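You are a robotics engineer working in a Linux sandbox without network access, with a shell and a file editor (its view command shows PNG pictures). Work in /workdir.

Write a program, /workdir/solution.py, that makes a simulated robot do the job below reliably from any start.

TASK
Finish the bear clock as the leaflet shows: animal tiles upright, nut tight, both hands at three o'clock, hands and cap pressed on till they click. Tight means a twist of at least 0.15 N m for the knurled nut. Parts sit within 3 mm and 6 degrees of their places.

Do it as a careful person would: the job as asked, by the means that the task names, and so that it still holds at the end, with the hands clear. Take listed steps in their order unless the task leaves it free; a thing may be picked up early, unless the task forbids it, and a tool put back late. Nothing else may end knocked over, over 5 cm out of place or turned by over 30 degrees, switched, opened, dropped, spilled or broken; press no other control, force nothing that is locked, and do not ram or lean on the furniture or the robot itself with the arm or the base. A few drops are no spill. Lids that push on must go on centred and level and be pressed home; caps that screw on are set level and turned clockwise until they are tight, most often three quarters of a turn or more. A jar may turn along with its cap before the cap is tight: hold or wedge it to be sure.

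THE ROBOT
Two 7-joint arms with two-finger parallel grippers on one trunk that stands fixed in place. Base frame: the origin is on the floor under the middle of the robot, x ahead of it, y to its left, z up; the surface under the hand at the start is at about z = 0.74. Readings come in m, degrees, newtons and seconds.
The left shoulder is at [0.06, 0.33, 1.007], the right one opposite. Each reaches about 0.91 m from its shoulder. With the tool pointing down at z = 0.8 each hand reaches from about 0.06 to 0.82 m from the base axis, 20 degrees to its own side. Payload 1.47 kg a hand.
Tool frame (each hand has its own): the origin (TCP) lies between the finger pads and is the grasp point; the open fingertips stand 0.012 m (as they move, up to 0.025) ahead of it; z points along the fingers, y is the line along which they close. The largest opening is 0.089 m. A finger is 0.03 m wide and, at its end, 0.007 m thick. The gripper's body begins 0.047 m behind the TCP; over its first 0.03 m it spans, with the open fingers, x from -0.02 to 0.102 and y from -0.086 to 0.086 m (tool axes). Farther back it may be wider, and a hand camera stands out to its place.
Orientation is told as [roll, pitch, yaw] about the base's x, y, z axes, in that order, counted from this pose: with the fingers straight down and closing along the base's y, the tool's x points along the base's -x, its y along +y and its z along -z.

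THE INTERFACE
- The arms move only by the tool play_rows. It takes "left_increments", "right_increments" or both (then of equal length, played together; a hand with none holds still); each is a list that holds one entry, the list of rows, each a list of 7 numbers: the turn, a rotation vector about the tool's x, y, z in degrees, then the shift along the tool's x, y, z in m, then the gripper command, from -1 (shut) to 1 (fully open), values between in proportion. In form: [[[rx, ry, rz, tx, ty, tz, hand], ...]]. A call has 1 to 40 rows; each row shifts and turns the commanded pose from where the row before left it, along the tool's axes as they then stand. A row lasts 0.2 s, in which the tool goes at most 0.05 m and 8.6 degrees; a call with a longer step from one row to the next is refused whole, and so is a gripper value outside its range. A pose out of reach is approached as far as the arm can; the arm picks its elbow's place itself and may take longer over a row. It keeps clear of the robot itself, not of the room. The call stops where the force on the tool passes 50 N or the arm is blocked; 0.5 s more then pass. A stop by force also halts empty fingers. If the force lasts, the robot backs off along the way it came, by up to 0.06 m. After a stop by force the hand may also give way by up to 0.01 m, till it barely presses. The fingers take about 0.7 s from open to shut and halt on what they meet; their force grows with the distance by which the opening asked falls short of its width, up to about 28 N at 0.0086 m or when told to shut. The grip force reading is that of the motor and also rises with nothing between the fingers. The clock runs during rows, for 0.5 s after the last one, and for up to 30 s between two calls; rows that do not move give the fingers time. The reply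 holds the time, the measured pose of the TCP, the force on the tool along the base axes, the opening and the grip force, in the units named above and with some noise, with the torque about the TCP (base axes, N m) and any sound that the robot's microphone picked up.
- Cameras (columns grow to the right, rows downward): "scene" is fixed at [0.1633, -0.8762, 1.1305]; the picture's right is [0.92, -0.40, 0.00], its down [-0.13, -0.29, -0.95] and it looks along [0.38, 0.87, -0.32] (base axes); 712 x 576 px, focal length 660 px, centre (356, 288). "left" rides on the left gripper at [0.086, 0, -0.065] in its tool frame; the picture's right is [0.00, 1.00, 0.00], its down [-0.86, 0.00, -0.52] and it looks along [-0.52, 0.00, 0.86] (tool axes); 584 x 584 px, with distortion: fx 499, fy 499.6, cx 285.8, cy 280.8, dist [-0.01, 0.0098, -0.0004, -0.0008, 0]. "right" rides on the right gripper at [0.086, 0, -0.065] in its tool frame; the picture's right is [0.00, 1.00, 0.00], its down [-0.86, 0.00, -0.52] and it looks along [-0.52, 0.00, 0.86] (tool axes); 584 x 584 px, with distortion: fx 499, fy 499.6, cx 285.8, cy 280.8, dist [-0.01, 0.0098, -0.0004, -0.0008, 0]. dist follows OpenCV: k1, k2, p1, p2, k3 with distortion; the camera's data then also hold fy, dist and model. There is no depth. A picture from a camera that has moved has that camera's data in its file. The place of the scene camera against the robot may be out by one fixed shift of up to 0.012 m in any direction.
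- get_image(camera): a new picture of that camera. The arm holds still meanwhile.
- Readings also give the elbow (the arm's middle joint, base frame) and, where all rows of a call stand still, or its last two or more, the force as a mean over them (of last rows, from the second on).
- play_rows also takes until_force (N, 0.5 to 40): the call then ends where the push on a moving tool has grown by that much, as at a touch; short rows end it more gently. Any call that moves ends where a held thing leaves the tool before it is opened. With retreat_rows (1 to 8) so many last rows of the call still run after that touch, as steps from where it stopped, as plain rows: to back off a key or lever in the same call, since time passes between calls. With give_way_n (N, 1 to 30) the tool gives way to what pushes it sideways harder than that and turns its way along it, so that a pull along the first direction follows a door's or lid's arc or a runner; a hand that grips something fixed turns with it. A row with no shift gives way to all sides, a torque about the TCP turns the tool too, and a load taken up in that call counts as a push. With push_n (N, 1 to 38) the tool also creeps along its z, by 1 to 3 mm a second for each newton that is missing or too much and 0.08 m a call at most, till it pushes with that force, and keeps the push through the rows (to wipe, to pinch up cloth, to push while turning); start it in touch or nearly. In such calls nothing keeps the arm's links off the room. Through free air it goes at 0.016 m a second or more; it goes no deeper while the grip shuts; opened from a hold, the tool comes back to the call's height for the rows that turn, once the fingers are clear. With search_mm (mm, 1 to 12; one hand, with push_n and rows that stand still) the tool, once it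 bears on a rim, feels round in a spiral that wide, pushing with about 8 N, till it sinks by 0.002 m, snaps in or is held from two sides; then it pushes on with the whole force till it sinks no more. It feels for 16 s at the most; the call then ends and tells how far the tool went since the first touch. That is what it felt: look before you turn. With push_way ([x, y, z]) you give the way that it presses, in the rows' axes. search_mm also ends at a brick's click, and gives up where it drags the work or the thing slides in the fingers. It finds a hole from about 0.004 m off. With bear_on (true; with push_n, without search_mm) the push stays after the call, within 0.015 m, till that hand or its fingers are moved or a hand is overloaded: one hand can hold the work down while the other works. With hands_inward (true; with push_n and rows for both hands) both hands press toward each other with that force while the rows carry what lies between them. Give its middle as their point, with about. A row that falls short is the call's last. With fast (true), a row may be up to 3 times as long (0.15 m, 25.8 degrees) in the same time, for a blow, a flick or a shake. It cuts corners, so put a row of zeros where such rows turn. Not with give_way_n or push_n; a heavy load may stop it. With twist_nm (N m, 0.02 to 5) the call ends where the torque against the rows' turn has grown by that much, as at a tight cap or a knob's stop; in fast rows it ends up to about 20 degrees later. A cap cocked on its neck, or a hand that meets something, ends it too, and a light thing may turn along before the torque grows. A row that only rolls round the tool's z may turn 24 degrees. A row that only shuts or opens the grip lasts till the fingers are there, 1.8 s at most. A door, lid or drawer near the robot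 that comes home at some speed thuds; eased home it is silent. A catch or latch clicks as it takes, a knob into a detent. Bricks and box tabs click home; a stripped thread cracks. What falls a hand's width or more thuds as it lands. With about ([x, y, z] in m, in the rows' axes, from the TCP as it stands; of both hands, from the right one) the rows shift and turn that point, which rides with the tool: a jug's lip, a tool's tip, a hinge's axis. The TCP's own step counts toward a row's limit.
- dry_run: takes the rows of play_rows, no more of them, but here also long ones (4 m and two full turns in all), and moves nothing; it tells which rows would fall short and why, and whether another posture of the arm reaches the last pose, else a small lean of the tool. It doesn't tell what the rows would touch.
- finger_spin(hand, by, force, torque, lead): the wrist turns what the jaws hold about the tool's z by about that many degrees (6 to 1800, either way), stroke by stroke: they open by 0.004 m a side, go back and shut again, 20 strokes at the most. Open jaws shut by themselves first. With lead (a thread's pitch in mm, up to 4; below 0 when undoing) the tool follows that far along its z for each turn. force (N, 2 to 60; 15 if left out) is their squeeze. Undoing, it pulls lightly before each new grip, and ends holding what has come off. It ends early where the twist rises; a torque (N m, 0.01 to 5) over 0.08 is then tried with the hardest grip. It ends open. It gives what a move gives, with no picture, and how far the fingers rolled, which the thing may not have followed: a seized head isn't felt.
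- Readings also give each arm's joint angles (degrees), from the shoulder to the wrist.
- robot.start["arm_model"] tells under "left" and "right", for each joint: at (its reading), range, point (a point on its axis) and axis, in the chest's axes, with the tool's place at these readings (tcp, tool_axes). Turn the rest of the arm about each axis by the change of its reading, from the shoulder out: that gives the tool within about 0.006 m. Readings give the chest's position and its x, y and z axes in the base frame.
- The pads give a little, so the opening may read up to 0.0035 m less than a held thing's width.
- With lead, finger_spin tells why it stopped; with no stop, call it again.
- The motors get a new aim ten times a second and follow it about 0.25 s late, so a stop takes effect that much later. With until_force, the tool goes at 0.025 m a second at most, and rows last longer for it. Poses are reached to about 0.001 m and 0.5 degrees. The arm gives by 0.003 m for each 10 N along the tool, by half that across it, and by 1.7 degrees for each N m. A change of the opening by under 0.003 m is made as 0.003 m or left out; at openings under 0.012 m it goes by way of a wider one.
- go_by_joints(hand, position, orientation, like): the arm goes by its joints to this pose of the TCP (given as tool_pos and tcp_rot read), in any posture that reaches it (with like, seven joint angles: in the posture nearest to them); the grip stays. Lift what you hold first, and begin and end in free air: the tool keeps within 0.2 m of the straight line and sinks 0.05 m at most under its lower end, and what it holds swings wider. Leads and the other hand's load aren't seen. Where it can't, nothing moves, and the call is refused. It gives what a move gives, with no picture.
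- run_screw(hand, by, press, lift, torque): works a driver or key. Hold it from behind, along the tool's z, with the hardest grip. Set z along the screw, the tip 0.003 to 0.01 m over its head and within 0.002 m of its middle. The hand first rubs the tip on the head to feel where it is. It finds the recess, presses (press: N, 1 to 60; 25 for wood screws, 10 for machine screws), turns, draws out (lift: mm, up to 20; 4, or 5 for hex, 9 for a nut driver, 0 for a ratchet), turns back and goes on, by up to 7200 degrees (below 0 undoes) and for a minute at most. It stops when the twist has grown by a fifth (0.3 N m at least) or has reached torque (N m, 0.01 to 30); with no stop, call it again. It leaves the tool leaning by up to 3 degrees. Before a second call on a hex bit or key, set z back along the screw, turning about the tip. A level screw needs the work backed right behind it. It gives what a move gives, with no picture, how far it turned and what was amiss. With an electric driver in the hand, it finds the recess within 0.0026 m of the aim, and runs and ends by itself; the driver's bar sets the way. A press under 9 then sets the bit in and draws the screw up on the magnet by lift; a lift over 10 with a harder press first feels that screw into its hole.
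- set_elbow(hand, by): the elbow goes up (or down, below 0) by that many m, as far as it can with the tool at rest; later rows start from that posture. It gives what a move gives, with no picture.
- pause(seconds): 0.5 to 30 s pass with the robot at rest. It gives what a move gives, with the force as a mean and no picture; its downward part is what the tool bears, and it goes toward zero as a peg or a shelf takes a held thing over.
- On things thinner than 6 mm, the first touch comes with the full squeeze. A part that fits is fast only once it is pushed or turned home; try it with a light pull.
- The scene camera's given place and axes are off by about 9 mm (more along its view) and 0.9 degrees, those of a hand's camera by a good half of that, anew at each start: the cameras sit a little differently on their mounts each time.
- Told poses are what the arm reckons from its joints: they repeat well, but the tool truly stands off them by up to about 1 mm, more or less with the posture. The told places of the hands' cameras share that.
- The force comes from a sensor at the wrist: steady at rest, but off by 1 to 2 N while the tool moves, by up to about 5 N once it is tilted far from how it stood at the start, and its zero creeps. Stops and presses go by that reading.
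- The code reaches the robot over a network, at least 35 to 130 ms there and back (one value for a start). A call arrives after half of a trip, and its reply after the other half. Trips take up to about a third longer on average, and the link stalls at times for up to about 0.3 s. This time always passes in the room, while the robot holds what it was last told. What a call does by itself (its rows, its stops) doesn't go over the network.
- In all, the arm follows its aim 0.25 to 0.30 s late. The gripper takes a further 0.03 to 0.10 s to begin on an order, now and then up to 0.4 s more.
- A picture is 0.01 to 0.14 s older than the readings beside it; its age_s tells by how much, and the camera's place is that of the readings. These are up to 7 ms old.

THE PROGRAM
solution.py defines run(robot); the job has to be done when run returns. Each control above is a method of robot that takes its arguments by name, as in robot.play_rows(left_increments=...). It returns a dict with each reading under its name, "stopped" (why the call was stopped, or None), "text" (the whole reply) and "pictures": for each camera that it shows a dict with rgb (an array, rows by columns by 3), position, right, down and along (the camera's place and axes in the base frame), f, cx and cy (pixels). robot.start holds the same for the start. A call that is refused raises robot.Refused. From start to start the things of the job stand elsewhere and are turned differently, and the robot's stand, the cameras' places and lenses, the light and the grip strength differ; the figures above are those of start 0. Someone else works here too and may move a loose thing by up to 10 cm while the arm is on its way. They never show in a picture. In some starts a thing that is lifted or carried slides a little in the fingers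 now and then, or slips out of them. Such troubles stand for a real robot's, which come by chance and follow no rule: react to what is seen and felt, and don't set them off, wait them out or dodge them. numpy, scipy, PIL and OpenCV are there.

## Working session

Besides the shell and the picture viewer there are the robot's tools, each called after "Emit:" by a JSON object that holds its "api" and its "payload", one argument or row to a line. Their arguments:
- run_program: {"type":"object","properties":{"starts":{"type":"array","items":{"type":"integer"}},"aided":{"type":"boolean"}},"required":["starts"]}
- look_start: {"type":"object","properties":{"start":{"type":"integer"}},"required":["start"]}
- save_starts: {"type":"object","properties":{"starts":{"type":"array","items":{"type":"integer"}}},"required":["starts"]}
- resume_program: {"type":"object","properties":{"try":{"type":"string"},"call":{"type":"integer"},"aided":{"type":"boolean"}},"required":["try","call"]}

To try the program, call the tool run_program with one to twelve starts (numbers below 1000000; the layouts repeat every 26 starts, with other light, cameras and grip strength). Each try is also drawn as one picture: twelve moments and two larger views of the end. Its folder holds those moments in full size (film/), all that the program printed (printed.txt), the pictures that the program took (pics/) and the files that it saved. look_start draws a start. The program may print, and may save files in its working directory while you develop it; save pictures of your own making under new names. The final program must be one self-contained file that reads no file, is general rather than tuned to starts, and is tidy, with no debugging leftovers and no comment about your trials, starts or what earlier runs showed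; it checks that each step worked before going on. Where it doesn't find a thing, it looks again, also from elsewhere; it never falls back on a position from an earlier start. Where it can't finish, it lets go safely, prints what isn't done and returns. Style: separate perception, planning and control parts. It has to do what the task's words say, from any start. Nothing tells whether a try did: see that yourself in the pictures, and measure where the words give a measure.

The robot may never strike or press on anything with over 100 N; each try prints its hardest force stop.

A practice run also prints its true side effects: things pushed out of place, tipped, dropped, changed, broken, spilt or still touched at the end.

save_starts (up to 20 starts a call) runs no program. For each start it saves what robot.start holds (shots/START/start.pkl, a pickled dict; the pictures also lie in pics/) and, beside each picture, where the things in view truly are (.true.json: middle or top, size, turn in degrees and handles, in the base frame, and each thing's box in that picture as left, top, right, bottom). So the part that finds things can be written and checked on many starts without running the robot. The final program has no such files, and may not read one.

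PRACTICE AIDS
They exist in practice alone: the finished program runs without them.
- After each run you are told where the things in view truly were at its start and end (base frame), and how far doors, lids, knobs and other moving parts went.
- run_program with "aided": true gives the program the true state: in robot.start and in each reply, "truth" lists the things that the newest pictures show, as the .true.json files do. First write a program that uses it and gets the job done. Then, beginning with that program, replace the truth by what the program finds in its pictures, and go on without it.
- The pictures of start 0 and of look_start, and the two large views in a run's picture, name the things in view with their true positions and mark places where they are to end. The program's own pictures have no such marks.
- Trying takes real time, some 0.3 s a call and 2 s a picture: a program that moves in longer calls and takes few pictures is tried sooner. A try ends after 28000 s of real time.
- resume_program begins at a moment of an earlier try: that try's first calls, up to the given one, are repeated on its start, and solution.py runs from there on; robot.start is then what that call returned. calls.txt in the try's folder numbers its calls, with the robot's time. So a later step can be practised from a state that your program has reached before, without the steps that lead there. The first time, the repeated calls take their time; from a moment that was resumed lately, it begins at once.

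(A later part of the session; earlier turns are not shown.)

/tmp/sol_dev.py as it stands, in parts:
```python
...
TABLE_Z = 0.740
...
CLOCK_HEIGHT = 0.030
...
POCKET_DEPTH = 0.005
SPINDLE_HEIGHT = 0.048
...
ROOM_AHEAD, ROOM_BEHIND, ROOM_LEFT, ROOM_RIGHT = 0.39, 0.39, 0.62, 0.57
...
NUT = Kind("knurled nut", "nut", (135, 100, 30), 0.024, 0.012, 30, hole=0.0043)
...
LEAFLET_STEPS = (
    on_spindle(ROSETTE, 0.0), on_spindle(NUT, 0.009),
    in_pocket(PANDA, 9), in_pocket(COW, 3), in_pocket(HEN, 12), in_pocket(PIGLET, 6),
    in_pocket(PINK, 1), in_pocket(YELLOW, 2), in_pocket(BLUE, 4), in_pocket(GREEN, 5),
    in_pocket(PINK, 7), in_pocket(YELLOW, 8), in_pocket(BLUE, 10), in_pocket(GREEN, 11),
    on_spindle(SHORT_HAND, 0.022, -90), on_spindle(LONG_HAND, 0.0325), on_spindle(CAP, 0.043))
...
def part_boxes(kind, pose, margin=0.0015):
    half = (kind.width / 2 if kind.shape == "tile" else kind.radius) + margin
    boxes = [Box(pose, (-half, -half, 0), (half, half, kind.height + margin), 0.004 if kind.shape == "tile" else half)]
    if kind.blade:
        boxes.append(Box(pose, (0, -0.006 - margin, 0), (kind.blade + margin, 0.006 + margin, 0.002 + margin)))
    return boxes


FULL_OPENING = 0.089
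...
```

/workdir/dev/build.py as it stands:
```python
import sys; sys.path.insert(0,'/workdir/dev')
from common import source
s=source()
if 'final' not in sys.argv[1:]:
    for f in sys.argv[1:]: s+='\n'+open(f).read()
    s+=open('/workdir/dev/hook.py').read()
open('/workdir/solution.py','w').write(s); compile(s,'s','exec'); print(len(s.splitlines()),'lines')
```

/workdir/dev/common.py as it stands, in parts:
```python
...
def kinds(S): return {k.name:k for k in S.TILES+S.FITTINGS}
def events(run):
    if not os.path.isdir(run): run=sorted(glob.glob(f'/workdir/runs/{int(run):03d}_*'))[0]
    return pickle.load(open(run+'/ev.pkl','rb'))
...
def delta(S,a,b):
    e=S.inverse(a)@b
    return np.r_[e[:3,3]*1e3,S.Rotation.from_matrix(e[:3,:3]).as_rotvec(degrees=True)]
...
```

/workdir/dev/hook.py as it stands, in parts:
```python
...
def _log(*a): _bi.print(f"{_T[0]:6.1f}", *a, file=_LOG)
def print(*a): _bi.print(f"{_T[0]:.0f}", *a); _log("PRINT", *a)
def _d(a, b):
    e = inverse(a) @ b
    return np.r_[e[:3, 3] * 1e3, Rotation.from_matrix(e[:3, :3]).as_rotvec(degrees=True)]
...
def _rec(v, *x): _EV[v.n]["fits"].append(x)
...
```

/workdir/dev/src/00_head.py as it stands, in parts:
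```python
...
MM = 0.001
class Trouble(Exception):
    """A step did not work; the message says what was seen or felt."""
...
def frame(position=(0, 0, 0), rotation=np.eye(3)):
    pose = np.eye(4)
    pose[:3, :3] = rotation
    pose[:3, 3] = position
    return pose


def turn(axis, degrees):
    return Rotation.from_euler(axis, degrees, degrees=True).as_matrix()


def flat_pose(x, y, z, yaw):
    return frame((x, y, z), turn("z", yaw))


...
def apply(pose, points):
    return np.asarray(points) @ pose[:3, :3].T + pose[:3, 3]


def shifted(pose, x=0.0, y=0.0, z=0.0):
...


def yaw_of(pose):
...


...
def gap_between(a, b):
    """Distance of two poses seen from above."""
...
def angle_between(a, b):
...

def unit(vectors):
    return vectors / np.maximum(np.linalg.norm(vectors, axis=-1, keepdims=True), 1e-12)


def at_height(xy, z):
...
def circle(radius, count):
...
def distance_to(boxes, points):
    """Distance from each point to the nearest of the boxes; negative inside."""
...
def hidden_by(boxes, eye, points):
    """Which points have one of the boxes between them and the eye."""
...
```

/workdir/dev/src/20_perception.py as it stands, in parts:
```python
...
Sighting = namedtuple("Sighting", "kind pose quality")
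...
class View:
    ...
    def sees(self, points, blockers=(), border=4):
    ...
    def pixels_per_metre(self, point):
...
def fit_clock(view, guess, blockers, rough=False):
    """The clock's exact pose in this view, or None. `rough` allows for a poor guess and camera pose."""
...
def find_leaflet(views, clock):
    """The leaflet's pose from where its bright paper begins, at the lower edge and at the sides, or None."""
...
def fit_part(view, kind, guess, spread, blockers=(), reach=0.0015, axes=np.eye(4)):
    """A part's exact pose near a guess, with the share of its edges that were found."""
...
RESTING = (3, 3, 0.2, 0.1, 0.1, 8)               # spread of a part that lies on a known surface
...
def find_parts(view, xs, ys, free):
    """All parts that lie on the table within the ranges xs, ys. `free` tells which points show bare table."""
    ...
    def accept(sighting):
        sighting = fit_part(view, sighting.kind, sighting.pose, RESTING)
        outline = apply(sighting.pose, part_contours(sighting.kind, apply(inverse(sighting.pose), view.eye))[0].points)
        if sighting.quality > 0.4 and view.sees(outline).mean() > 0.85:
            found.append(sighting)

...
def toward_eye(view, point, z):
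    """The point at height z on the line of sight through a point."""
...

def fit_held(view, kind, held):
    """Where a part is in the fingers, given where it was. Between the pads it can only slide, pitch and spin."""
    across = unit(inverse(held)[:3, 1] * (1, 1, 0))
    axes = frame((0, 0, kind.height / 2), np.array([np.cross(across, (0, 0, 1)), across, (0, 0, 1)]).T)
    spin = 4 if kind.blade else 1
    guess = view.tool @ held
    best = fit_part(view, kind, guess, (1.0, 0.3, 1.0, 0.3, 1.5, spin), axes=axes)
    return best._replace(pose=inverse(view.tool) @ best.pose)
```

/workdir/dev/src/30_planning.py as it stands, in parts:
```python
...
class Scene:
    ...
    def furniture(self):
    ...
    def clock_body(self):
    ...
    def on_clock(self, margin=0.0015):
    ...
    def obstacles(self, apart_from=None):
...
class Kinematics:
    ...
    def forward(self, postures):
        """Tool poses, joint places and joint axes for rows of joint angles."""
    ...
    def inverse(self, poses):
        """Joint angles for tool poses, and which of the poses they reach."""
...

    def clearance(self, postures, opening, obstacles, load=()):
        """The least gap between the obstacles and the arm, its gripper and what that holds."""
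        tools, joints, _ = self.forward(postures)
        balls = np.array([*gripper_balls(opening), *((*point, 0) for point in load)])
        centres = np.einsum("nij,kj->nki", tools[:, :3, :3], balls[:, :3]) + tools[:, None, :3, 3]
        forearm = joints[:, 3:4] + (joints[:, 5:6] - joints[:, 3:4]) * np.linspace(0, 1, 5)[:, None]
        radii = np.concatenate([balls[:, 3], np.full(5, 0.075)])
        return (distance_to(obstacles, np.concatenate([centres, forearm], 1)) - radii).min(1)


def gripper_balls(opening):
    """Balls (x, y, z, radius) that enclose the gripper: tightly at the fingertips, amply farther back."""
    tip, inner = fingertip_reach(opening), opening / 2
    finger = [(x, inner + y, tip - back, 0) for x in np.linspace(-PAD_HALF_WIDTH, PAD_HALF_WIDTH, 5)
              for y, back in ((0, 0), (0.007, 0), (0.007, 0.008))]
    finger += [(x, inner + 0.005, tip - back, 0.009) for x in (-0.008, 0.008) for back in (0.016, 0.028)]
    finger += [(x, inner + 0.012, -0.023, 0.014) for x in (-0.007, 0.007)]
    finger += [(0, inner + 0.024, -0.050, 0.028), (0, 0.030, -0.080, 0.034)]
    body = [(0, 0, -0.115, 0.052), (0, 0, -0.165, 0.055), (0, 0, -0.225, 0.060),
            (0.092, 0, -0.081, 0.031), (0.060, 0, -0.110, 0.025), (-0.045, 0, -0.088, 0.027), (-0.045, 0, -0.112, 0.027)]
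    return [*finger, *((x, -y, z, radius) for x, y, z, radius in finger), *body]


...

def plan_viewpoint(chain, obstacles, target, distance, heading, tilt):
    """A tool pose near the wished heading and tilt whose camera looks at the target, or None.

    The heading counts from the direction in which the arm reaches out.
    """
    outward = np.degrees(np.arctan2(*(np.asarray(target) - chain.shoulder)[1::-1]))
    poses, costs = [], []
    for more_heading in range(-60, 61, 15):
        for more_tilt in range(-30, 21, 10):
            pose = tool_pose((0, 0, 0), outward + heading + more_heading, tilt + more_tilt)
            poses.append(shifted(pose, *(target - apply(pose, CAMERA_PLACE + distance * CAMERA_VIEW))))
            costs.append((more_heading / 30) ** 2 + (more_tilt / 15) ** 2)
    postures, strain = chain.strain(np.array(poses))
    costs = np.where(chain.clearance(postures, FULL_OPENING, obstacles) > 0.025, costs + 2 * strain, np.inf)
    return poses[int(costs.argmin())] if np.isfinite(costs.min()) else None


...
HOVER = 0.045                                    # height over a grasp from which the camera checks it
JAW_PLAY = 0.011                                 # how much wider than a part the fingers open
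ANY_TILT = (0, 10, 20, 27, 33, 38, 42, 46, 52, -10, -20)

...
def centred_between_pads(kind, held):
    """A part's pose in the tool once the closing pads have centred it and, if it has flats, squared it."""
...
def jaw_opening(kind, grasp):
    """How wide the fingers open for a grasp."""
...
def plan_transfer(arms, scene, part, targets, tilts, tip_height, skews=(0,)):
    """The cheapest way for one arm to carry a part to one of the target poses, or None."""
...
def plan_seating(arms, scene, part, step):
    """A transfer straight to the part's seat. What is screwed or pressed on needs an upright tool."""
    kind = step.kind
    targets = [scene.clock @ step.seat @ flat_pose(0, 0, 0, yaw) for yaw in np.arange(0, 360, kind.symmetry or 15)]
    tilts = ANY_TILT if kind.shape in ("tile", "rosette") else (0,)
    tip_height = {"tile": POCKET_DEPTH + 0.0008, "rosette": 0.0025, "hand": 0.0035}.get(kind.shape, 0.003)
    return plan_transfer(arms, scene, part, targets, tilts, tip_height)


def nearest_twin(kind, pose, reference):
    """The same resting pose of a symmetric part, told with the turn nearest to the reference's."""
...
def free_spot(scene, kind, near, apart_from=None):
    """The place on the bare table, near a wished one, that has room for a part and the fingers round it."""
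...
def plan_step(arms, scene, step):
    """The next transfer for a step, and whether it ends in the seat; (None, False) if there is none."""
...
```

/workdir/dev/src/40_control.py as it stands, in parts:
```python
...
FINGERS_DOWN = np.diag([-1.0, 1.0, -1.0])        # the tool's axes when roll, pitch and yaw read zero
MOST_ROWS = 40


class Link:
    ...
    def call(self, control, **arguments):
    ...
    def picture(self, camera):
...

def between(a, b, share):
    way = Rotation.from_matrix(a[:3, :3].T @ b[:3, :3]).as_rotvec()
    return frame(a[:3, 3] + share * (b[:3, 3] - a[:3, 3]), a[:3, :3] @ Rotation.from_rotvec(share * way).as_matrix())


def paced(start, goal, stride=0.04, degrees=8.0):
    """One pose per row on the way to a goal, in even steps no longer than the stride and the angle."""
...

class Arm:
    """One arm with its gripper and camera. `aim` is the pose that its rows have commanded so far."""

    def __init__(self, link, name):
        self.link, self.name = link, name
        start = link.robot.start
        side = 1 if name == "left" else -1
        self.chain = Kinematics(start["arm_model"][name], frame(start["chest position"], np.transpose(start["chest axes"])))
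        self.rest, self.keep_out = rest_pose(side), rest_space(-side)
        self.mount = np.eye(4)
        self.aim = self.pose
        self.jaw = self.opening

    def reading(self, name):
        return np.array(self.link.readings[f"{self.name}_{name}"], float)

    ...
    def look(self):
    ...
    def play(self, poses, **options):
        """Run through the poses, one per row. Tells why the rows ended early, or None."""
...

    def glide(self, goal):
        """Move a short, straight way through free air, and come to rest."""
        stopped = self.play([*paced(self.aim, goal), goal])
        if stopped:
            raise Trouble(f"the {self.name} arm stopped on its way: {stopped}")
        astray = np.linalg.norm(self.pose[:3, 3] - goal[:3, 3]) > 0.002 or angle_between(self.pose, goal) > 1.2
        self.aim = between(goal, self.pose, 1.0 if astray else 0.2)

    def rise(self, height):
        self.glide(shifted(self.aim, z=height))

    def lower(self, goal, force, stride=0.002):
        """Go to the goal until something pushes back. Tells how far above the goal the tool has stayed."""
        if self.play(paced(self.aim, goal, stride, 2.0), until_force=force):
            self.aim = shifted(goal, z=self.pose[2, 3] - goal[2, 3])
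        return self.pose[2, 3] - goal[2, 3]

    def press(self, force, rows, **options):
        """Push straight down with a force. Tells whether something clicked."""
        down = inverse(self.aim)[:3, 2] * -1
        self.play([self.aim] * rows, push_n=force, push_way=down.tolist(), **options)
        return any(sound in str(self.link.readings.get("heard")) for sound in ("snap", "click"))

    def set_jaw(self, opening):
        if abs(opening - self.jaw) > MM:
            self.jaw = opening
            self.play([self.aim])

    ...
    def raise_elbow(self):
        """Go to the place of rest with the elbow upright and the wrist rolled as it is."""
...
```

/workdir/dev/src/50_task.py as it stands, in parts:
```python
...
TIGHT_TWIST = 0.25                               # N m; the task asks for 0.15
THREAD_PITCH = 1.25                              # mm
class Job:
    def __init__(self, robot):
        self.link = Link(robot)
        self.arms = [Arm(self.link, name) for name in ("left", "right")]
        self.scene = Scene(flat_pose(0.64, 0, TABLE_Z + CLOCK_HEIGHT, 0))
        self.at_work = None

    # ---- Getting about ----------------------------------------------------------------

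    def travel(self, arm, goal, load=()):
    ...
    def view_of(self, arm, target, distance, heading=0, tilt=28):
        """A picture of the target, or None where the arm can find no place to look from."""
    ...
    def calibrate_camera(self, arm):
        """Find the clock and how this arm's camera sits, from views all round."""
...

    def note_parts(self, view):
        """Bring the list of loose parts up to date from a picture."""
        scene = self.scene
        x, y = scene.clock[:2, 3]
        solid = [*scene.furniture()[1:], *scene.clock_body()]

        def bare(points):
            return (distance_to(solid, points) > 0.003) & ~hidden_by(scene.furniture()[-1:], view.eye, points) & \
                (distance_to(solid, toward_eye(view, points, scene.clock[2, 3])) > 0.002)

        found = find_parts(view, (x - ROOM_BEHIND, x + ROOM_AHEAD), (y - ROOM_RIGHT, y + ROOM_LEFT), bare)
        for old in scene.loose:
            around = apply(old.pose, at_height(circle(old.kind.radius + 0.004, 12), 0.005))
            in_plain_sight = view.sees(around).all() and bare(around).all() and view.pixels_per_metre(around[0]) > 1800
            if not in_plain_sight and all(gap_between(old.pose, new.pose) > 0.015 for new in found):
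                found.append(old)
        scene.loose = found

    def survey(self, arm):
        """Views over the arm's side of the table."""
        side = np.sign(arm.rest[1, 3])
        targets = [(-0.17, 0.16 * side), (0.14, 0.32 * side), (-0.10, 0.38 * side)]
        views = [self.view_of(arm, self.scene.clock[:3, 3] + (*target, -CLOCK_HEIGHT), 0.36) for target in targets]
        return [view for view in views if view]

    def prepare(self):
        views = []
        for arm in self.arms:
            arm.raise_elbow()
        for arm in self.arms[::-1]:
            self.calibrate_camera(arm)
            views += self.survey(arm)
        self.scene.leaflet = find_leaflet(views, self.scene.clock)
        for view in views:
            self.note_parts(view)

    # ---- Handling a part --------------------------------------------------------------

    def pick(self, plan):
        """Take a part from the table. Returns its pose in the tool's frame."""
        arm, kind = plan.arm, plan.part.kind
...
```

Emit:
{"api": "resume_program", "payload": {
  "try": "runs/012_start1",
  "call": 252
}}

```text
start 1: the program ran to its end; ended at 519 s after 26 calls; force stops 0; side effects: none; picture: runs/014_start1/film.png
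truly, at the start (base frame, m): cow hour tile middle [0.484, 0.317, 0.747], turned 32.0 degrees; flower tile middle [0.628, -0.138, 0.747], turned -176.0 degrees; flower tile middle [0.569, 0.422, 0.747], turned 0.0 degrees; hen hour tile middle [0.389, -0.123, 0.747], turned -176.0 degrees; flower tile middle [0.557, 0.323, 0.747], turned 7.0 degrees; piglet hour tile middle [0.49, -0.1, 0.747], turned 71.0 degrees; flower tile middle [0.637, 0.409, 0.747], turned -84.0 degrees; flower tile middle [0.546, -0.154, 0.747], turned -57.0 degrees; panda hour tile middle [0.647, 0.353, 0.747], turned 52.0 degrees; flower tile middle [0.703, -0.077, 0.747], turned 158.0 degrees; flower tile middle [0.735, 0.308, 0.747], turned 139.0 degrees; flower tile middle [0.684, -0.173, 0.747], turned -143.0 degrees; rosette middle [0.407, 0.416, 0.744], turned 46.0 degrees; short clock hand middle [0.564, -0.249, 0.745], turned 50.0 degrees; long clock hand middle [0.635, -0.333, 0.745], turned -166.0 degrees; centre cap middle [0.693, 0.508, 0.746], turned -107.0 degrees
truly, at the end (base frame, m): cow hour tile middle [0.583, 0.003, 0.772], turned -89.0 degrees; flower tile middle [0.53, 0.017, 0.772], turned 180.0 degrees; flower tile middle [0.492, 0.161, 0.772], turned 0.0 degrees; hen hour tile middle [0.687, 0.107, 0.772], turned -90.0 degrees; flower tile middle [0.531, 0.199, 0.772], turned -1.0 degrees; piglet hour tile middle [0.478, 0.108, 0.772], turned -90.0 degrees; flower tile middle [0.674, 0.161, 0.772], turned -90.0 degrees; flower tile middle [0.635, 0.016, 0.772], turned -1.0 degrees; panda hour tile middle [0.583, 0.213, 0.772], turned -90.0 degrees; flower tile middle [0.674, 0.055, 0.772], turned -180.0 degrees; flower tile middle [0.635, 0.199, 0.772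], turned 90.0 degrees; flower tile middle [0.492, 0.055, 0.772], turned -90.0 degrees; rosette middle [0.583, 0.108, 0.774], turned 0.0 degrees; knurled nut middle [0.583, 0.108, 0.785], turned -80.0 degrees; short clock hand middle [0.583, 0.087, 0.797], turned -90.0 degrees; long clock hand middle [0.635, -0.333, 0.745], turned -166.0 degrees
sim time 519.3 calls 26
```

```bash
cd /workdir; cat runs/014*/log.txt | cut -c1-190
```

```text
 495.2 #1 r play_r 4 {'push_n': 12} [583.3 108.9 821.7] F [-4.4, -3.3, 11.9] Mz 0.01 w 0.016 J [ 41  52  -2  63   2  64 130]  
 496.7 #2 r play_r 1  [583.6 109.3 821.5] F [-0.4, -1.2, -0.3] Mz 0.01 w 0.0268 J [ 42  52  -2  63   2  64 130]  
 497.7 #3 r play_r 2  [582.9 107.4 843. ] F [-0.5, -1.5, -0.3] Mz 0.01 w 0.0268 J [ 42  51  -3  62   2  67 130]  
 497.7 #4 picture 0 right pose-aim [ 0.  0.  0. -0. -0. -0.]
 497.7    clock [-0.07 -0.39 -0.02  0.03 -0.06 -0.23]
 497.7    SEATED short hand [-0.73  0.4   0.38 -0.03  0.11  0.08] 0.9
 499.1 #5 r play_r 1  [582.7 107.8 843.1] F [-0.3, -1.3, -0.3] Mz 0.01 w 0.008 J [ 42  51  -3  62   2  67 130]  
 500.1 #6 r play_r 2  [582.3 108.6 833.4] F [-0.6, -1.2, -0.4] Mz 0.01 w 0.008 J [ 42  51  -3  63   2  66 130]  
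 500.1 #7 picture 1 right pose-aim [-0.07  0.4   0.4   0.    0.24 -0.  ]
 501.8 #8 r play_r 5 {'until_force': 3} [582.2 108.9 828.5] F [-0.5, -1.3, 0.4] Mz 0.01 w 0.008 J [ 42  52  -3  63   2  66 130]  stopped in row 5 (right hand): TOUCHong as t
 501.8 #9 picture 2 right pose-aim [-0.39  0.61 -0.    0.    0.3  -0.  ]
 503.5 #10 r play_r 4 {'push_n': 15} [583.3 109.  828. ] F [-5.6, -6.1, 14.0] Mz 0.04 w 0.0088 J [ 42  52  -3  63   2  65 130]  
 505.4 #11 r play_r 4 {'push_n': 22} [584.1 109.4 827.3] F [-6.7, -7.1, 21.1] Mz 0.04 w 0.008 J [ 41  52  -3  63   3  64 130] {'heard': 'snap'} 
 506.9 #12 r play_r 4 {'push_n': 28} [584.3 109.4 827.2] F [-8.8, -9.9, 27.6] Mz 0.03 w 0.008 J [ 41  52  -3  63   2  64 130]  
 508.3 #13 r play_r 4 {'push_n': 34} [584.9 109.4 827. ] F [-11.9, -12.5, 34.7] Mz 0.04 w 0.0084 J [ 41  52  -3  63   3  65 130]  
 508.3 #14 picture 3 right pose-aim [0. 0. 0. 0. 0. 0.]
 509.4 #15 r play_r 2  [581.4 108.  827.2] F [1.1, -0.5, 2.3] Mz 0.0 w 0.0076 J [ 42  51  -3  64   2  65 130]  
 510.4 #16 r play_r 1  [580.1 107.8 824.9] F [-0.4, -1.1, -0.1] Mz 0.01 w 0.0268 J [ 42  52  -3  63   2  65 130]  
 510.4 #17 picture 4 right pose-aim [ 0.22  1.3   2.3  -0.2   0.5  -0.  ]
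 510.4    clock [ 0.27 -0.47  0.09  0.03 -0.06 -0.23]
 510.4    SEATED short hand [-0.95  0.04 -0.61  0.18  0.15  0.14] 0.85
 511.6 #18 r play_r 2  [581.6 108.5 819.5] F [-0.3, -1.4, -0.3] Mz 0.0 w 0.0268 J [ 42  52  -3  64   2  64 130]  
 512.6 #19 r play_r 1  [582.5 108.2 819.9] F [2.2, -1.0, -0.2] Mz 0.01 w 0.016 J [ 42  52  -3  64   2  64 130]  
 513.6 #20 r play_r 2  [582.6 108.3 819.9] F [2.2, -1.2, -0.2] Mz 0.16 w 0.016 J [ 42  52  -3  64   3  64 132]  
 514.6 #21 r play_r 2  [582.6 108.6 819.9] F [2.5, -0.9, -0.3] Mz 0.14 w 0.016 J [ 42  52  -4  64   3  64 134]  
 515.6 #22 r play_r 2  [582.6 108.5 819.9] F [3.7, 0.3, -0.2] Mz 0.12 w 0.016 J [ 42  52  -4  64   3  64 136]  
 516.7 #23 r play_r 2  [582.5 108.4 819.9] F [4.2, 1.1, -0.3] Mz 0.11 w 0.0156 J [ 43  52  -4  64   4  64 137]  
 518.1 #24 r play_r 1  [582.5 108.3 819.8] F [-0.2, -0.9, -0.2] Mz 0.0 w 0.0268 J [ 43  52  -4  64   4  64 137]  
 519.3 #25 r play_r 2  [582.1 108.4 849.8] F [-0.3, -1.2, -0.4] Mz 0.0 w 0.0268 J [ 43  51  -5  61   4  68 138]  
 519.3 #26 picture 5 right pose-aim [ 0.02 -0.41 -0.24 -0.01  0.17  0.08]
 519.3    clock [-0.38 -0.73 -0.09  0.02 -0.06 -0.2 ]
 519.3    SEATED short hand [-0.59  0.06 -0.53  0.11  0.11  0.26] 0.85
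```

```bash
cd /workdir; python - <<'EOF'
p='dev/src/20_perception.py'; s=open(p).read()
a=s.index('def fit_held')
s=s[:a]+'''def fit_held(view, kind, held):
    """Where a part is in the fingers, given where it was. Between the pads it can only slide, pitch and spin."""
    across = unit(inverse(held)[:3, 1] * (1, 1, 0))
    axes = frame((0, 0, kind.height / 2), np.array([np.cross(across, (0, 0, 1)), across, (0, 0, 1)]).T)
    spin = 4 if kind.blade else 1

    def fit_from(pose, spread):
        return fit_part(view, kind, pose, spread, axes=axes)

    steady = fit_from(view.tool @ held, (1.0, 0.3, 0.5, 0.3, 1.5, spin))
    starts = [view.tool @ shifted(held, x=slide, z=slide) @ axes @ frame(rotation=turn("y", pitch)) @ inverse(axes)
              for slide in np.arange(-0.0075, 0.008, 0.0015) for pitch in (-16, 0, 16)]
    slid = max((fit_from(pose, (4, 0.3, 4, 0.3, 8, spin)) for pose in starts), key=lambda fit: fit.quality)
    slid = fit_from(slid.pose, (2, 0.3, 2, 0.3, 3, spin))
    best = slid if slid.quality > steady.quality + 0.08 else steady
    return best._replace(pose=inverse(view.tool) @ best.pose)
'''
s=s.replace("sighting.quality > 0.4 and view.sees","sighting.quality > 0.5 and view.sees")
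open(p,'w').write(s)

p='dev/src/30_planning.py'; s=open(p).read()
a=s.index('    def clearance(self'); b=s.index('def gripper_balls')
s=s[:a]+'''    def clearance(self, postures, opening, obstacles, load=()):
        """The least gap between the obstacles and the arm, its gripper and what that holds."""
        tools, joints, _ = self.forward(postures)
        forearm = joints[:, 3:4] + (joints[:, 5:6] - joints[:, 3:4]) * np.linspace(0, 1, 5)[:, None]
        return np.minimum(gripper_clearance(tools, opening, obstacles, load), distance_to(obstacles, forearm).min(1) - 0.075)


def gripper_clearance(tools, opening, obstacles, load=()):
    balls = np.array([*gripper_balls(opening), *((*point, 0) for point in load)])
    centres = np.einsum("nij,kj->nki", tools[:, :3, :3], balls[:, :3]) + tools[:, None, :3, 3]
    return (distance_to(obstacles, centres) - balls[:, 3]).min(1)


def load_points(kind, held):
    """Points, in the tool's frame, that stand for a held part."""
    points = [np.stack(np.meshgrid(*(np.linspace(a, b, 2 + int((b - a) / 0.015)) for a, b in zip(box.low, box.high))), -1)
              for box in part_boxes(kind, np.eye(4), 0)]
    return apply(held, np.concatenate([block.reshape(-1, 3) for block in points]))


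'''+s[b:]
a=s.index('def plan_viewpoint')
s=s[:a]+'''def plan_carry(chain, start, goal, opening, obstacles, load):
    """Tool poses, one per row, that carry a load slowly and low along a straight line, or None."""
    ends, _ = chain.inverse(np.array([start, goal]))
    count = 2 + int(max(gap_between(start, goal) / 0.02, np.abs(ends[1] - ends[0]).max() / 6))
    poses = chain.forward(np.linspace(*ends, count))[0]
    poses[:, :2, 3] = np.linspace(start[:2, 3], goal[:2, 3], count)
    levels = min(start[2, 3], goal[2, 3]) + np.arange(0, 0.15, 0.004)
    gaps = []
    for level in levels:
        poses[:, 2, 3] = level
        gaps.append(gripper_clearance(poses, opening, obstacles, load))
    tight = np.array(gaps) < np.minimum(0.012, gaps[-1] - 0.002)
    lowest = np.where(tight, levels[:, None] + 0.004, levels[0]).max(0)
    apart = np.abs(np.arange(count)[:, None] - np.arange(count))
    poses[:, 2, 3] = (lowest - 0.012 * np.maximum(apart - 1, 0)).max(1)
    postures, strain = chain.strain(poses)
    if not np.isfinite(strain).all() or chain.clearance(postures, opening, obstacles, load).min() < 0.004:
        return None
    first, last = (shifted(end, z=max(0, pose[2, 3] - end[2, 3])) for end, pose in ((start, poses[0]), (goal, poses[-1])))
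    corners = [start, first, first, *poses[1:-1], last, last, goal, goal]
    return [pose for a, b in zip(corners, corners[1:]) for pose in paced(a, b, 0.025, 8.4)]


'''+s[a:]
open(p,'w').write(s)

p='dev/src/40_control.py'; s=open(p).read()
a=s.index('def between'); b=s.index('class Arm')
geo=s[a:b]; s=s[:a]+s[b:]
a=s.index('    def glide'); b=s.index('    def rise')
s=s[:a]+'''    def follow(self, poses):
        """Run through poses in free air."""
        stopped = self.play(poses)
        if stopped:
            raise Trouble(f"the {self.name} arm stopped on its way: {stopped}")
        goal = poses[-1]
        astray = np.linalg.norm(self.pose[:3, 3] - goal[:3, 3]) > 0.002 or angle_between(self.pose, goal) > 1.2
        self.aim = between(goal, self.pose, 1.0 if astray else 0.2)

    def glide(self, goal):
        """Move a short, straight way through free air, and come to rest."""
        self.follow([*paced(self.aim, goal), goal])

'''+s[b:]
a=s.index('    def press'); b=s.index('    def set_jaw')
s=s[:a]+'''    def press(self, forces):
        """Push straight down with each force in turn until something clicks, and lift off. Tells whether it did."""
        start = self.aim
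        for force in forces:
            self.play([self.aim] * 5, push_n=force, push_way=(-start[2, :3]).tolist())
            clicked = any(sound in str(self.link.readings.get("heard")) for sound in ("snap", "click"))
            if clicked:
                break
        self.glide(shifted(start, z=0.025 + ARM_GIVE * force))
        return clicked

'''+s[b:]
s=s.replace("MOST_ROWS = 40\n","MOST_ROWS = 40\nARM_GIVE = 0.0007                                # m that the aim runs ahead of the tool for each newton of push\n")
s=s.replace("        self.jaw = self.opening\n\n    def reading","        self.jaw = self.opening\n        self.load = None                         # a sighting, in the tool's frame, of what the fingers hold\n\n    def reading")
s=s.replace('''        if self.play(paced(self.aim, goal, stride, 2.0), until_force=force):
''','''        stopped = self.play(paced(self.aim, goal, stride, 2.0), until_force=force)
        if stopped and "left the tool" in stopped:
            raise Trouble("it slipped out of the fingers")
        if stopped:
''')
open(p,'w').write(s)

p='dev/src/00_head.py'; s=open(p).read()
s=s.replace('def unit(vectors)',geo+'def unit(vectors)')
open(p,'w').write(s)

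p='dev/src/50_task.py'; s=open(p).read()
a=s.index('    def note_parts')
s=s[:a]+'''    def note_parts(self, view):
        """Bring the list of loose parts up to date from a picture."""
        scene = self.scene
        x, y = scene.clock[:2, 3]
        solid = [*scene.furniture()[1:], *scene.clock_body()]

        def bare(points):
            return (distance_to(solid, points) > 0.003) & ~hidden_by(scene.furniture()[-1:], view.eye, points) & \\
                (distance_to(solid, toward_eye(view, points, scene.clock[2, 3])) > 0.002)

        found = find_parts(view, (x - ROOM_BEHIND, x + ROOM_AHEAD), (y - ROOM_RIGHT, y + ROOM_LEFT), bare)
        for old in scene.loose:
            if any(gap_between(old.pose, new.pose) < 0.015 for new in found):
                continue
            around = apply(old.pose, at_height(circle(old.kind.radius + 0.004, 12), 0.005))
            if view.sees(around).all() and bare(around).all() and view.pixels_per_metre(around[0]) > 1200:
                old = fit_part(view, old.kind, old.pose, RESTING)
                if old.quality < 0.5:
                    continue
            found.append(old)
        scene.loose = found

    def survey(self, arm):
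        """Views over the arm's side of the table."""
        side = np.sign(arm.rest[1, 3])
        targets = [(-0.17, 0.16 * side), (0.14, 0.32 * side), (-0.10, 0.38 * side)]
        views = [self.view_of(arm, self.scene.clock[:3, 3] + (*target, -CLOCK_HEIGHT), 0.36) for target in targets]
        return [view for view in views if view]

    def prepare(self):
        views = []
        for arm in self.arms:
            arm.raise_elbow()
        for arm in self.arms[::-1]:
            self.calibrate_camera(arm)
            views += self.survey(arm)
        self.scene.leaflet = find_leaflet(views, self.scene.clock)
        for view in views:
            self.note_parts(view)

    def lacking(self, kind):
        """How many parts of a kind are neither in their places nor known to lie about."""
        placed = sum(step.kind is kind for step in self.scene.done)
        return sum(step.kind is kind for step in LEAFLET_STEPS) - placed - sum(part.kind is kind for part in self.scene.loose)

    def search(self, kind):
        """Look for a missing part: first where one was last, then over the whole table."""
        x, y = self.scene.clock[:2, 3]
        last = self.last_seen.get(kind, (x - 0.2, y))
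        sweep = sorted(((x + ahead, y + aside) for ahead in (-0.27, -0.05, 0.2) for aside in (-0.42, -0.21, 0, 0.21, 0.45)),
                       key=lambda spot: np.hypot(*np.subtract(spot, last)))
        for spot, distance, heading in [(last, 0.26, 0), (last, 0.32, 70), (last, 0.32, -70), *((spot, 0.36, 0) for spot in sweep)]:
            if self.lacking(kind) <= 0:
                return
            arm = self.at_work if abs(spot[1]) < 0.15 else self.arms[int(spot[1] < 0)]
            view = self.view_of(arm, (*spot, TABLE_Z), distance, heading, 22)
            if view:
                self.note_parts(view)

    # ---- Handling a part --------------------------------------------------------------

    def pick(self, plan):
        """Take a part from the table."""
        arm, kind = plan.arm, plan.part.kind
        self.last_seen[kind] = plan.part.pose[:2, 3]
        opening = jaw_opening(kind, plan.grasp)
        arm.set_jaw(opening)
        self.travel(arm, shifted(plan.part.pose @ plan.grasp, z=HOVER))
        self.scene.loose = [other for other in self.scene.loose if other is not plan.part]
        view = arm.look()
        self.note_parts(view)
        part = next((p for p in self.scene.loose if p.kind is kind and gap_between(p.pose, plan.part.pose) < 0.005), None)
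        part = part or fit_part(view, kind, plan.part.pose, RESTING, reach=0.002)
        pose = nearest_twin(kind, part.pose, plan.part.pose)
        if part.quality < 0.5 or angle_between(pose, plan.part.pose) > 10:
            raise Trouble("it no longer lies as it did")
        pose = flat_pose(*pose[:2, 3], TABLE_Z, yaw_of(pose))
        self.scene.loose = [other for other in self.scene.loose if other is not part]
        grasp = pose @ plan.grasp
        arm.glide(shifted(grasp, z=0.018))
        if arm.lower(grasp, 5, stride=0.005) > 0.002:
            raise Trouble("the fingers met something on their way down")
        arm.set_jaw(0)
        if not kind.width - 0.0035 < arm.opening < opening - JAW_PLAY + 0.002:
            raise Trouble(f"the fingers closed to {arm.opening / MM:.0f} mm")
        arm.load = Sighting(kind, centred_between_pads(kind, inverse(arm.pose) @ pose), 1.0)

    def carry(self, arm, goal):
        """Bring the held part to a pose, and take a picture there that tells how it sits in the fingers."""
        kind, held, _ = arm.load
        goal, load = goal @ inverse(held), load_points(kind, held)
        way = plan_carry(arm.chain, arm.aim, goal, arm.opening, [*self.scene.obstacles(), arm.keep_out], load)
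        if way:
            arm.follow(way)
        else:
            _log("   BY JOINTS")
            arm.rise(0.03)
            self.travel(arm, goal, load)

    def check_load(self, arm):
        """A picture, from which the part's place in the fingers is brought up to date."""
        view = arm.look()
        part = fit_held(view, arm.load.kind, arm.load.pose)
        if part.quality < 0.4:
            raise Trouble("it is not seen in the fingers")
        arm.load = part
        return view

    def let_go(self, arm):
        arm.load = None
        arm.set_jaw(min(arm.opening + JAW_PLAY, FULL_OPENING))
        arm.rise(HOVER)

    def put_down(self, arm, target):
        """Lay the held part on the table."""
        kind = arm.load.kind
        self.last_seen[kind] = target[:2, 3]
        self.carry(arm, shifted(target, z=0.02))
        self.check_load(arm)
        arm.lower(shifted(target, z=-0.002) @ inverse(arm.load.pose), 3)
        self.let_go(arm)
        self.scene.loose.append(Sighting(kind, target, 0.0))
        self.note_parts(arm.look())

    def free_hand(self):
        """After a trouble: lay down what is still held, and take the open fingers clear."""
        arm = self.at_work
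        if arm.load:
            kind = arm.load.kind
            self.last_seen[kind] = arm.pose[:2, 3]
            if arm.opening > 0.005:
                part = arm.pose @ arm.load.pose
                spot = free_spot(self.scene, kind, (self.scene.clock[0, 3] - 0.2, part[1, 3]))
                try:
                    return self.put_down(arm, flat_pose(*spot, yaw_of(part)))
                except Trouble:
                    self.last_seen[kind] = arm.pose[:2, 3]
            arm.look()
        self.let_go(arm)

    # ---- Putting a part in its place --------------------------------------------------

    def sight_clock(self, view, blockers=()):
        """Bring the clock's pose up to date from a picture taken close over it."""
        blockers = [*self.scene.on_clock(), *blockers]
        clock = fit_clock(view, self.scene.clock, blockers)
        if clock is None:
            clock = fit_clock(view, self.scene.clock, blockers, rough=True)
        if clock is None:
            raise Trouble("the clock is not where it was")
        self.scene.clock = flat_pose(*clock[:2, 3], self.scene.clock[2, 3], yaw_of(clock))
        return clock

    def insert(self, arm, seat):
        """Lower the held part into its seat, which is given in the clock's frame."""
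        kind, grasped, _ = arm.load
        entry = (0 if kind.shape == "tile" else SPINDLE_HEIGHT) - seat[2, 3]
        hover = entry + (0.014 if kind.shape == "tile" else 0.009)
        slack = {"tile": 0.0025, "rosette": 0.003, "nut": 0.008, "hand": 0.004, "cap": 0.003}[kind.shape]
        self.carry(arm, shifted(self.scene.clock @ seat, z=hover))
        for offset in ((0, 0), (0, 0), *circle(0.001, 6)):
            view = self.check_load(arm)
            held = arm.load.pose
            if np.linalg.norm(held[:3, 3] - grasped[:3, 3]) > 0.0025 or angle_between(held, grasped) > 6:
                raise Trouble("it has slid in the fingers")
            self.sight_clock(view, part_boxes(kind, view.tool @ held))
            goal = shifted(self.scene.clock @ seat @ inverse(held), *offset)
            arm.glide(shifted(goal, z=entry + 0.003))
            short = arm.lower(shifted(goal, z=-0.001), 4) - 0.001
            _log("   SHORT", kind.name, round(short * 1e3, 1), "off", _d(goal, arm.pose), "M", arm.reading("moment"))
            if short < slack:
                return
            arm.glide(shifted(goal, z=hover))
        raise Trouble(f"it stays {short / MM:.1f} mm above its place")

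    def tighten(self, arm):
        arm.load = None
        for _ in range(5):
            reply = self.link.call("finger_spin", hand=arm.name, by=1800, force=15, torque=TIGHT_TWIST, lead=THREAD_PITCH)
            arm.aim, arm.jaw = arm.pose, arm.opening
            if "torque" in str(reply["stopped"]):
                return
        raise Trouble("it does not get tight")

    def is_seated(self, view, kind, seat):
        seat = self.sight_clock(view, part_boxes(kind, self.scene.clock @ seat)) @ seat
        turns = np.arange(0, kind.symmetry, 10) if kind is NUT else (0,)
        part = max((fit_part(view, kind, seat @ flat_pose(0, 0, 0, yaw), (2, 2, 2, 1, 1, 8)) for yaw in turns), key=lambda p: p.quality)
        _rec(view, "part", kind.name, part.pose, part.quality)
        _log("   SEATED", kind.name, _d(seat, part.pose), round(part.quality, 2))
        turned = angle_between(seat, part.pose) if kind.shape in ("tile", "hand") else 0
        return part.quality > 0.5 and np.linalg.norm(part.pose[:3, 3] - seat[:3, 3]) < 0.0025 and turned < 4

    def confirm(self, arm, kind, seat):
        """Make sure that a part sits in its seat, looking from elsewhere if the first picture leaves a doubt."""
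        self.last_seen[kind] = (self.scene.clock @ seat)[:2, 3]
        if self.is_seated(arm.look(), kind, seat):
            return
        for heading in (0, 70):
            view = self.view_of(arm, (self.scene.clock @ seat)[:3, 3], 0.2, heading, 15)
            if view and self.is_seated(view, kind, seat):
                return
        raise Trouble("it does not sit in its place")

    def press_home(self, arm, kind, tool):
        """Press a hand or the cap on with the fingertips. `tool` is the pose in which the fingers set it on."""
        opening = 0.008 if kind.blade else 0.0
        arm.set_jaw(opening)
        top = shifted(tool, z=kind.height - GRIP_HEIGHT[kind.shape])
        self.travel(arm, shifted(top, z=0.025)) if gap_between(arm.aim, top) > 0.005 else None
        arm.glide(shifted(top, z=0.005))
        arm.lower(shifted(top, z=-0.004), 3)
        if not arm.press((18, 26, 32, 38)):
            print("no click")
        arm.set_jaw(kind.width + JAW_PLAY)

    def seat(self, arm, step, target):
        kind, seat = step.kind, inverse(self.scene.clock) @ target
        self.insert(arm, seat)
        tool = arm.aim
        if kind is NUT:
            self.tighten(arm)
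        self.let_go(arm)
        self.confirm(arm, kind, seat)
        if kind.shape in ("hand", "cap"):
            self.press_home(arm, kind, tool)
            self.confirm(arm, kind, seat)
        self.scene.done.append(step)

    def carry_out(self, step):
        for _ in range(8):
            try:
                self.search(step.kind)
                if self.lacking(step.kind) > 0:
                    break
                plan, seats = plan_step(self.arms, self.scene, step)
                if plan is None:
                    break
                self.pick(plan)
                if seats:
                    return self.seat(plan.arm, step, plan.target)
                self.put_down(plan.arm, plan.target)
            except Trouble as trouble:
                print(f"{step.kind.name}: {trouble}"[:70])
                self.free_hand()
        raise Trouble(f"the {step.kind.name} could not be put in its place")

    def run(self):
        self.prepare()
        for step in LEAFLET_STEPS:
            self.carry_out(step)
        self.view_of(self.at_work, self.scene.clock[:3, 3], 0.28)
        self.travel(self.at_work, self.at_work.rest)


def run(robot):
    try:
        Job(robot).run()
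    except Trouble as trouble:
        print("Not done:", trouble)


'''
s=s.replace("        self.at_work = None\n","        self.at_work = None\n        self.last_seen = {}\n")
open(p,'w').write(s)

p='dev/src/30_planning.py'; s=open(p).read()
s=s.replace('''    tip_height = {"tile": POCKET_DEPTH + 0.0008, "rosette": 0.0025, "hand": 0.0035}.get(kind.shape, 0.003)
    return plan_transfer(arms, scene, part, targets, tilts, tip_height)''','''    return plan_transfer(arms, scene, part, targets, tilts, GRIP_HEIGHT[kind.shape])''')
s=s.replace("ANY_TILT = (","GRIP_HEIGHT = {\"tile\": 0.0058, \"rosette\": 0.0025, \"nut\": 0.003, \"hand\": 0.003, \"cap\": 0.003}     # fingertips over the foot\nANY_TILT = (")
open(p,'w').write(s)
EOF
cat > dev/t20.py <<'EOF'
from common import *
S=load('30'); K=kinds(S)
for run in sys.argv[1:]:
  D=events(run)
  for i,e in enumerate(D['ev']):
    for f in e['fits']:
        if f[0]=='held':
            v=view_of(S,D,i); t=time.time(); r=S.fit_held(v,K[f[1]],f[4])
            print(i,f[1][:12].ljust(12),(r.pose[:3,3]-f[4][:3,3])*1e3,delta(S,f[4],r.pose)[3:],round(r.quality,2),round(time.time()-t,2))
EOF
python dev/t20.py runs/012_start1 runs/012_start3; cat dev/t13.py
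```

```text
15 rosette      [-0.8  -0.35  1.1 ] [1.03 0.48 0.15] 0.82 0.2
18 knurled nut  [-0.01  0.02 -0.24] [-0.35 -0.33  0.11] 0.91 0.2
21 panda tile   [ 1.14 -0.18 -0.47] [0.6  0.04 0.03] 0.98 0.18
24 cow tile     [1.11 0.4  0.27] [0.93 0.1  0.21] 0.73 0.2
27 hen tile     [-0.22  1.16 -0.31] [ 0.09 -0.41  0.2 ] 0.97 0.2
30 piglet tile  [ 0.98 -0.24 -0.3 ] [ 0.7   0.05 -0.29] 0.73 0.18
33 pink flower  [-0.87  0.24 -0.11] [-0.38  0.04 -0.43] 0.74 0.17
36 yellow flowe [ 0.37 -0.3   0.11] [-0.02  0.33  0.7 ] 0.66 0.17
39 blue flower  [0.56 0.24 0.02] [1.36 0.09 0.15] 0.71 0.17
42 green flower [-0.22  0.36 -0.15] [ 0.07 -1.73  0.56] 0.63 0.17
45 pink flower  [ 0.05 -0.26 -0.6 ] [ 0.31 -0.04  0.45] 0.88 0.17
48 yellow flowe [ 0.31  1.16 -0.07] [0.24 0.57 1.11] 0.73 0.17
51 blue flower  [ 0.19 -0.4  -0.81] [ 0.98 -0.02  0.65] 0.93 0.17
54 green flower [ 1.22  0.41 -0.36] [ 0.63 -0.11  0.55] 0.92 0.17
57 short hand   [ 0.63 -0.1   0.47] [0.02 0.11 1.23] 0.97 0.22
62 long hand    [-0.68  1.32 -0.16] [ 0.05 -0.13 -0.27] 0.94 0.22
67 cap          [ 0.16 -0.39 -0.  ] [ 0.05 -0.   -0.02] 0.93 0.14
15 rosette      [-0.54  0.44 -4.29] [ 1.03 -0.31  0.08] 0.94 0.2
from common import *
S=load('30')
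SC=pickle.load(open('out/scenes.pkl','rb'))
class A: pass
def hd(T): 
    return round(np.degrees(np.arctan2(-T[0,1]*-1,-T[1,1]))) , round(np.degrees(np.arcsin(T[2,0])))
for s in (range(26) if len(sys.argv)<2 else map(int,sys.argv[1:])):
    d=SC[s]; arms=[]
    for h in('left','right'):
        a=A(); a.name=h; a.chain=S.Kinematics(d['model'][h],S.frame(d['chest'][0],np.array(d['chest'][1]).T)); a.keep_out=S.rest_space(-1 if h=='left' else 1); arms.append(a)
    L=d['leaflet'] if s not in(14,17) else d['clock']@S.flat_pose(.185,.07,-.03,0)
    sc=S.Scene(d['clock'],L,[S.Sighting(getattr(S,n),p,1) for n,p in d['parts']])
    out=[];t=time.time()
    for st in S.LEAFLET_STEPS:
        if not any(p.kind is st.kind for p in sc.loose): continue
        txt=st.kind.name[:4]+':'
        for k in range(3):
            plan,final=S.plan_step(arms,sc,st)
            if plan is None: txt+='FAIL%s'%[p.pose[:2,3] for p in sc.loose if p.kind is st.kind]; sc.loose.remove([p for p in sc.loose if p.kind is st.kind][0]) if 0 else 0; break
            txt+=f'{plan.arm.name[0]}{hd(plan.grasp)[1]}'+(f'({plan.cost:.1f})' if plan.cost>2.5 else '')
            sc.loose=[p for p in sc.loose if p is not plan.part]
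            load_=S.apply(S.inverse(plan.grasp),S.at_height(S.circle(st.kind.radius,8),0))
            r=S.plan_route(plan.arm.chain,S.shifted(plan.part.pose@plan.grasp,z=S.HOVER),S.shifted(plan.target@plan.grasp,z=.055 if final and st.kind.shape!='tile' else .02),st.kind.width,sc.obstacles(),load_)
            if r is None: txt+='NOROUTE'
            if final: sc.done.append(st); break
            sc.loose.append(plan.part._replace(pose=plan.target)); txt+='>'
        out.append(txt)
    print(s,f'{time.time()-t:.0f}s',' '.join(out),flush=True)
```

```bash
cd /workdir; python - <<'EOF'
p='dev/src/20_perception.py'; s=open(p).read()
s=s.replace("(1.0, 0.3, 0.5, 0.3, 1.5, spin))","(1.0, 0.6, 0.5, 0.3, 1.5, spin))").replace("(4, 0.3, 4, 0.3, 8, spin)","(4, 0.6, 4, 0.3, 8, spin)").replace("(2, 0.3, 2, 0.3, 3, spin)","(2, 0.6, 2, 0.3, 3, spin)")
s=s.replace('''    best = slid if slid.quality > steady.quality + 0.08 else steady
''','''    differs = np.linalg.norm(slid.pose[:3, 3] - steady.pose[:3, 3]) > 0.002 or angle_between(slid.pose, steady.pose) > 4
    best = slid if slid.quality > steady.quality + (0.05 if differs else 0.25) else steady
''')
open(p,'w').write(s)
EOF
python dev/t20.py runs/012_start1 runs/012_start3 | head -3; python dev/build.py
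```

```text
15 rosette      [-0.04 -0.38  0.32] [ 0.06 -0.11  0.23] 0.71 0.2
18 knurled nut  [-0.01  0.02 -0.25] [-0.35 -0.33  0.11] 0.91 0.2
21 panda tile   [ 1.14 -0.19 -0.46] [0.6  0.03 0.02] 0.97 0.18
1677 lines
```

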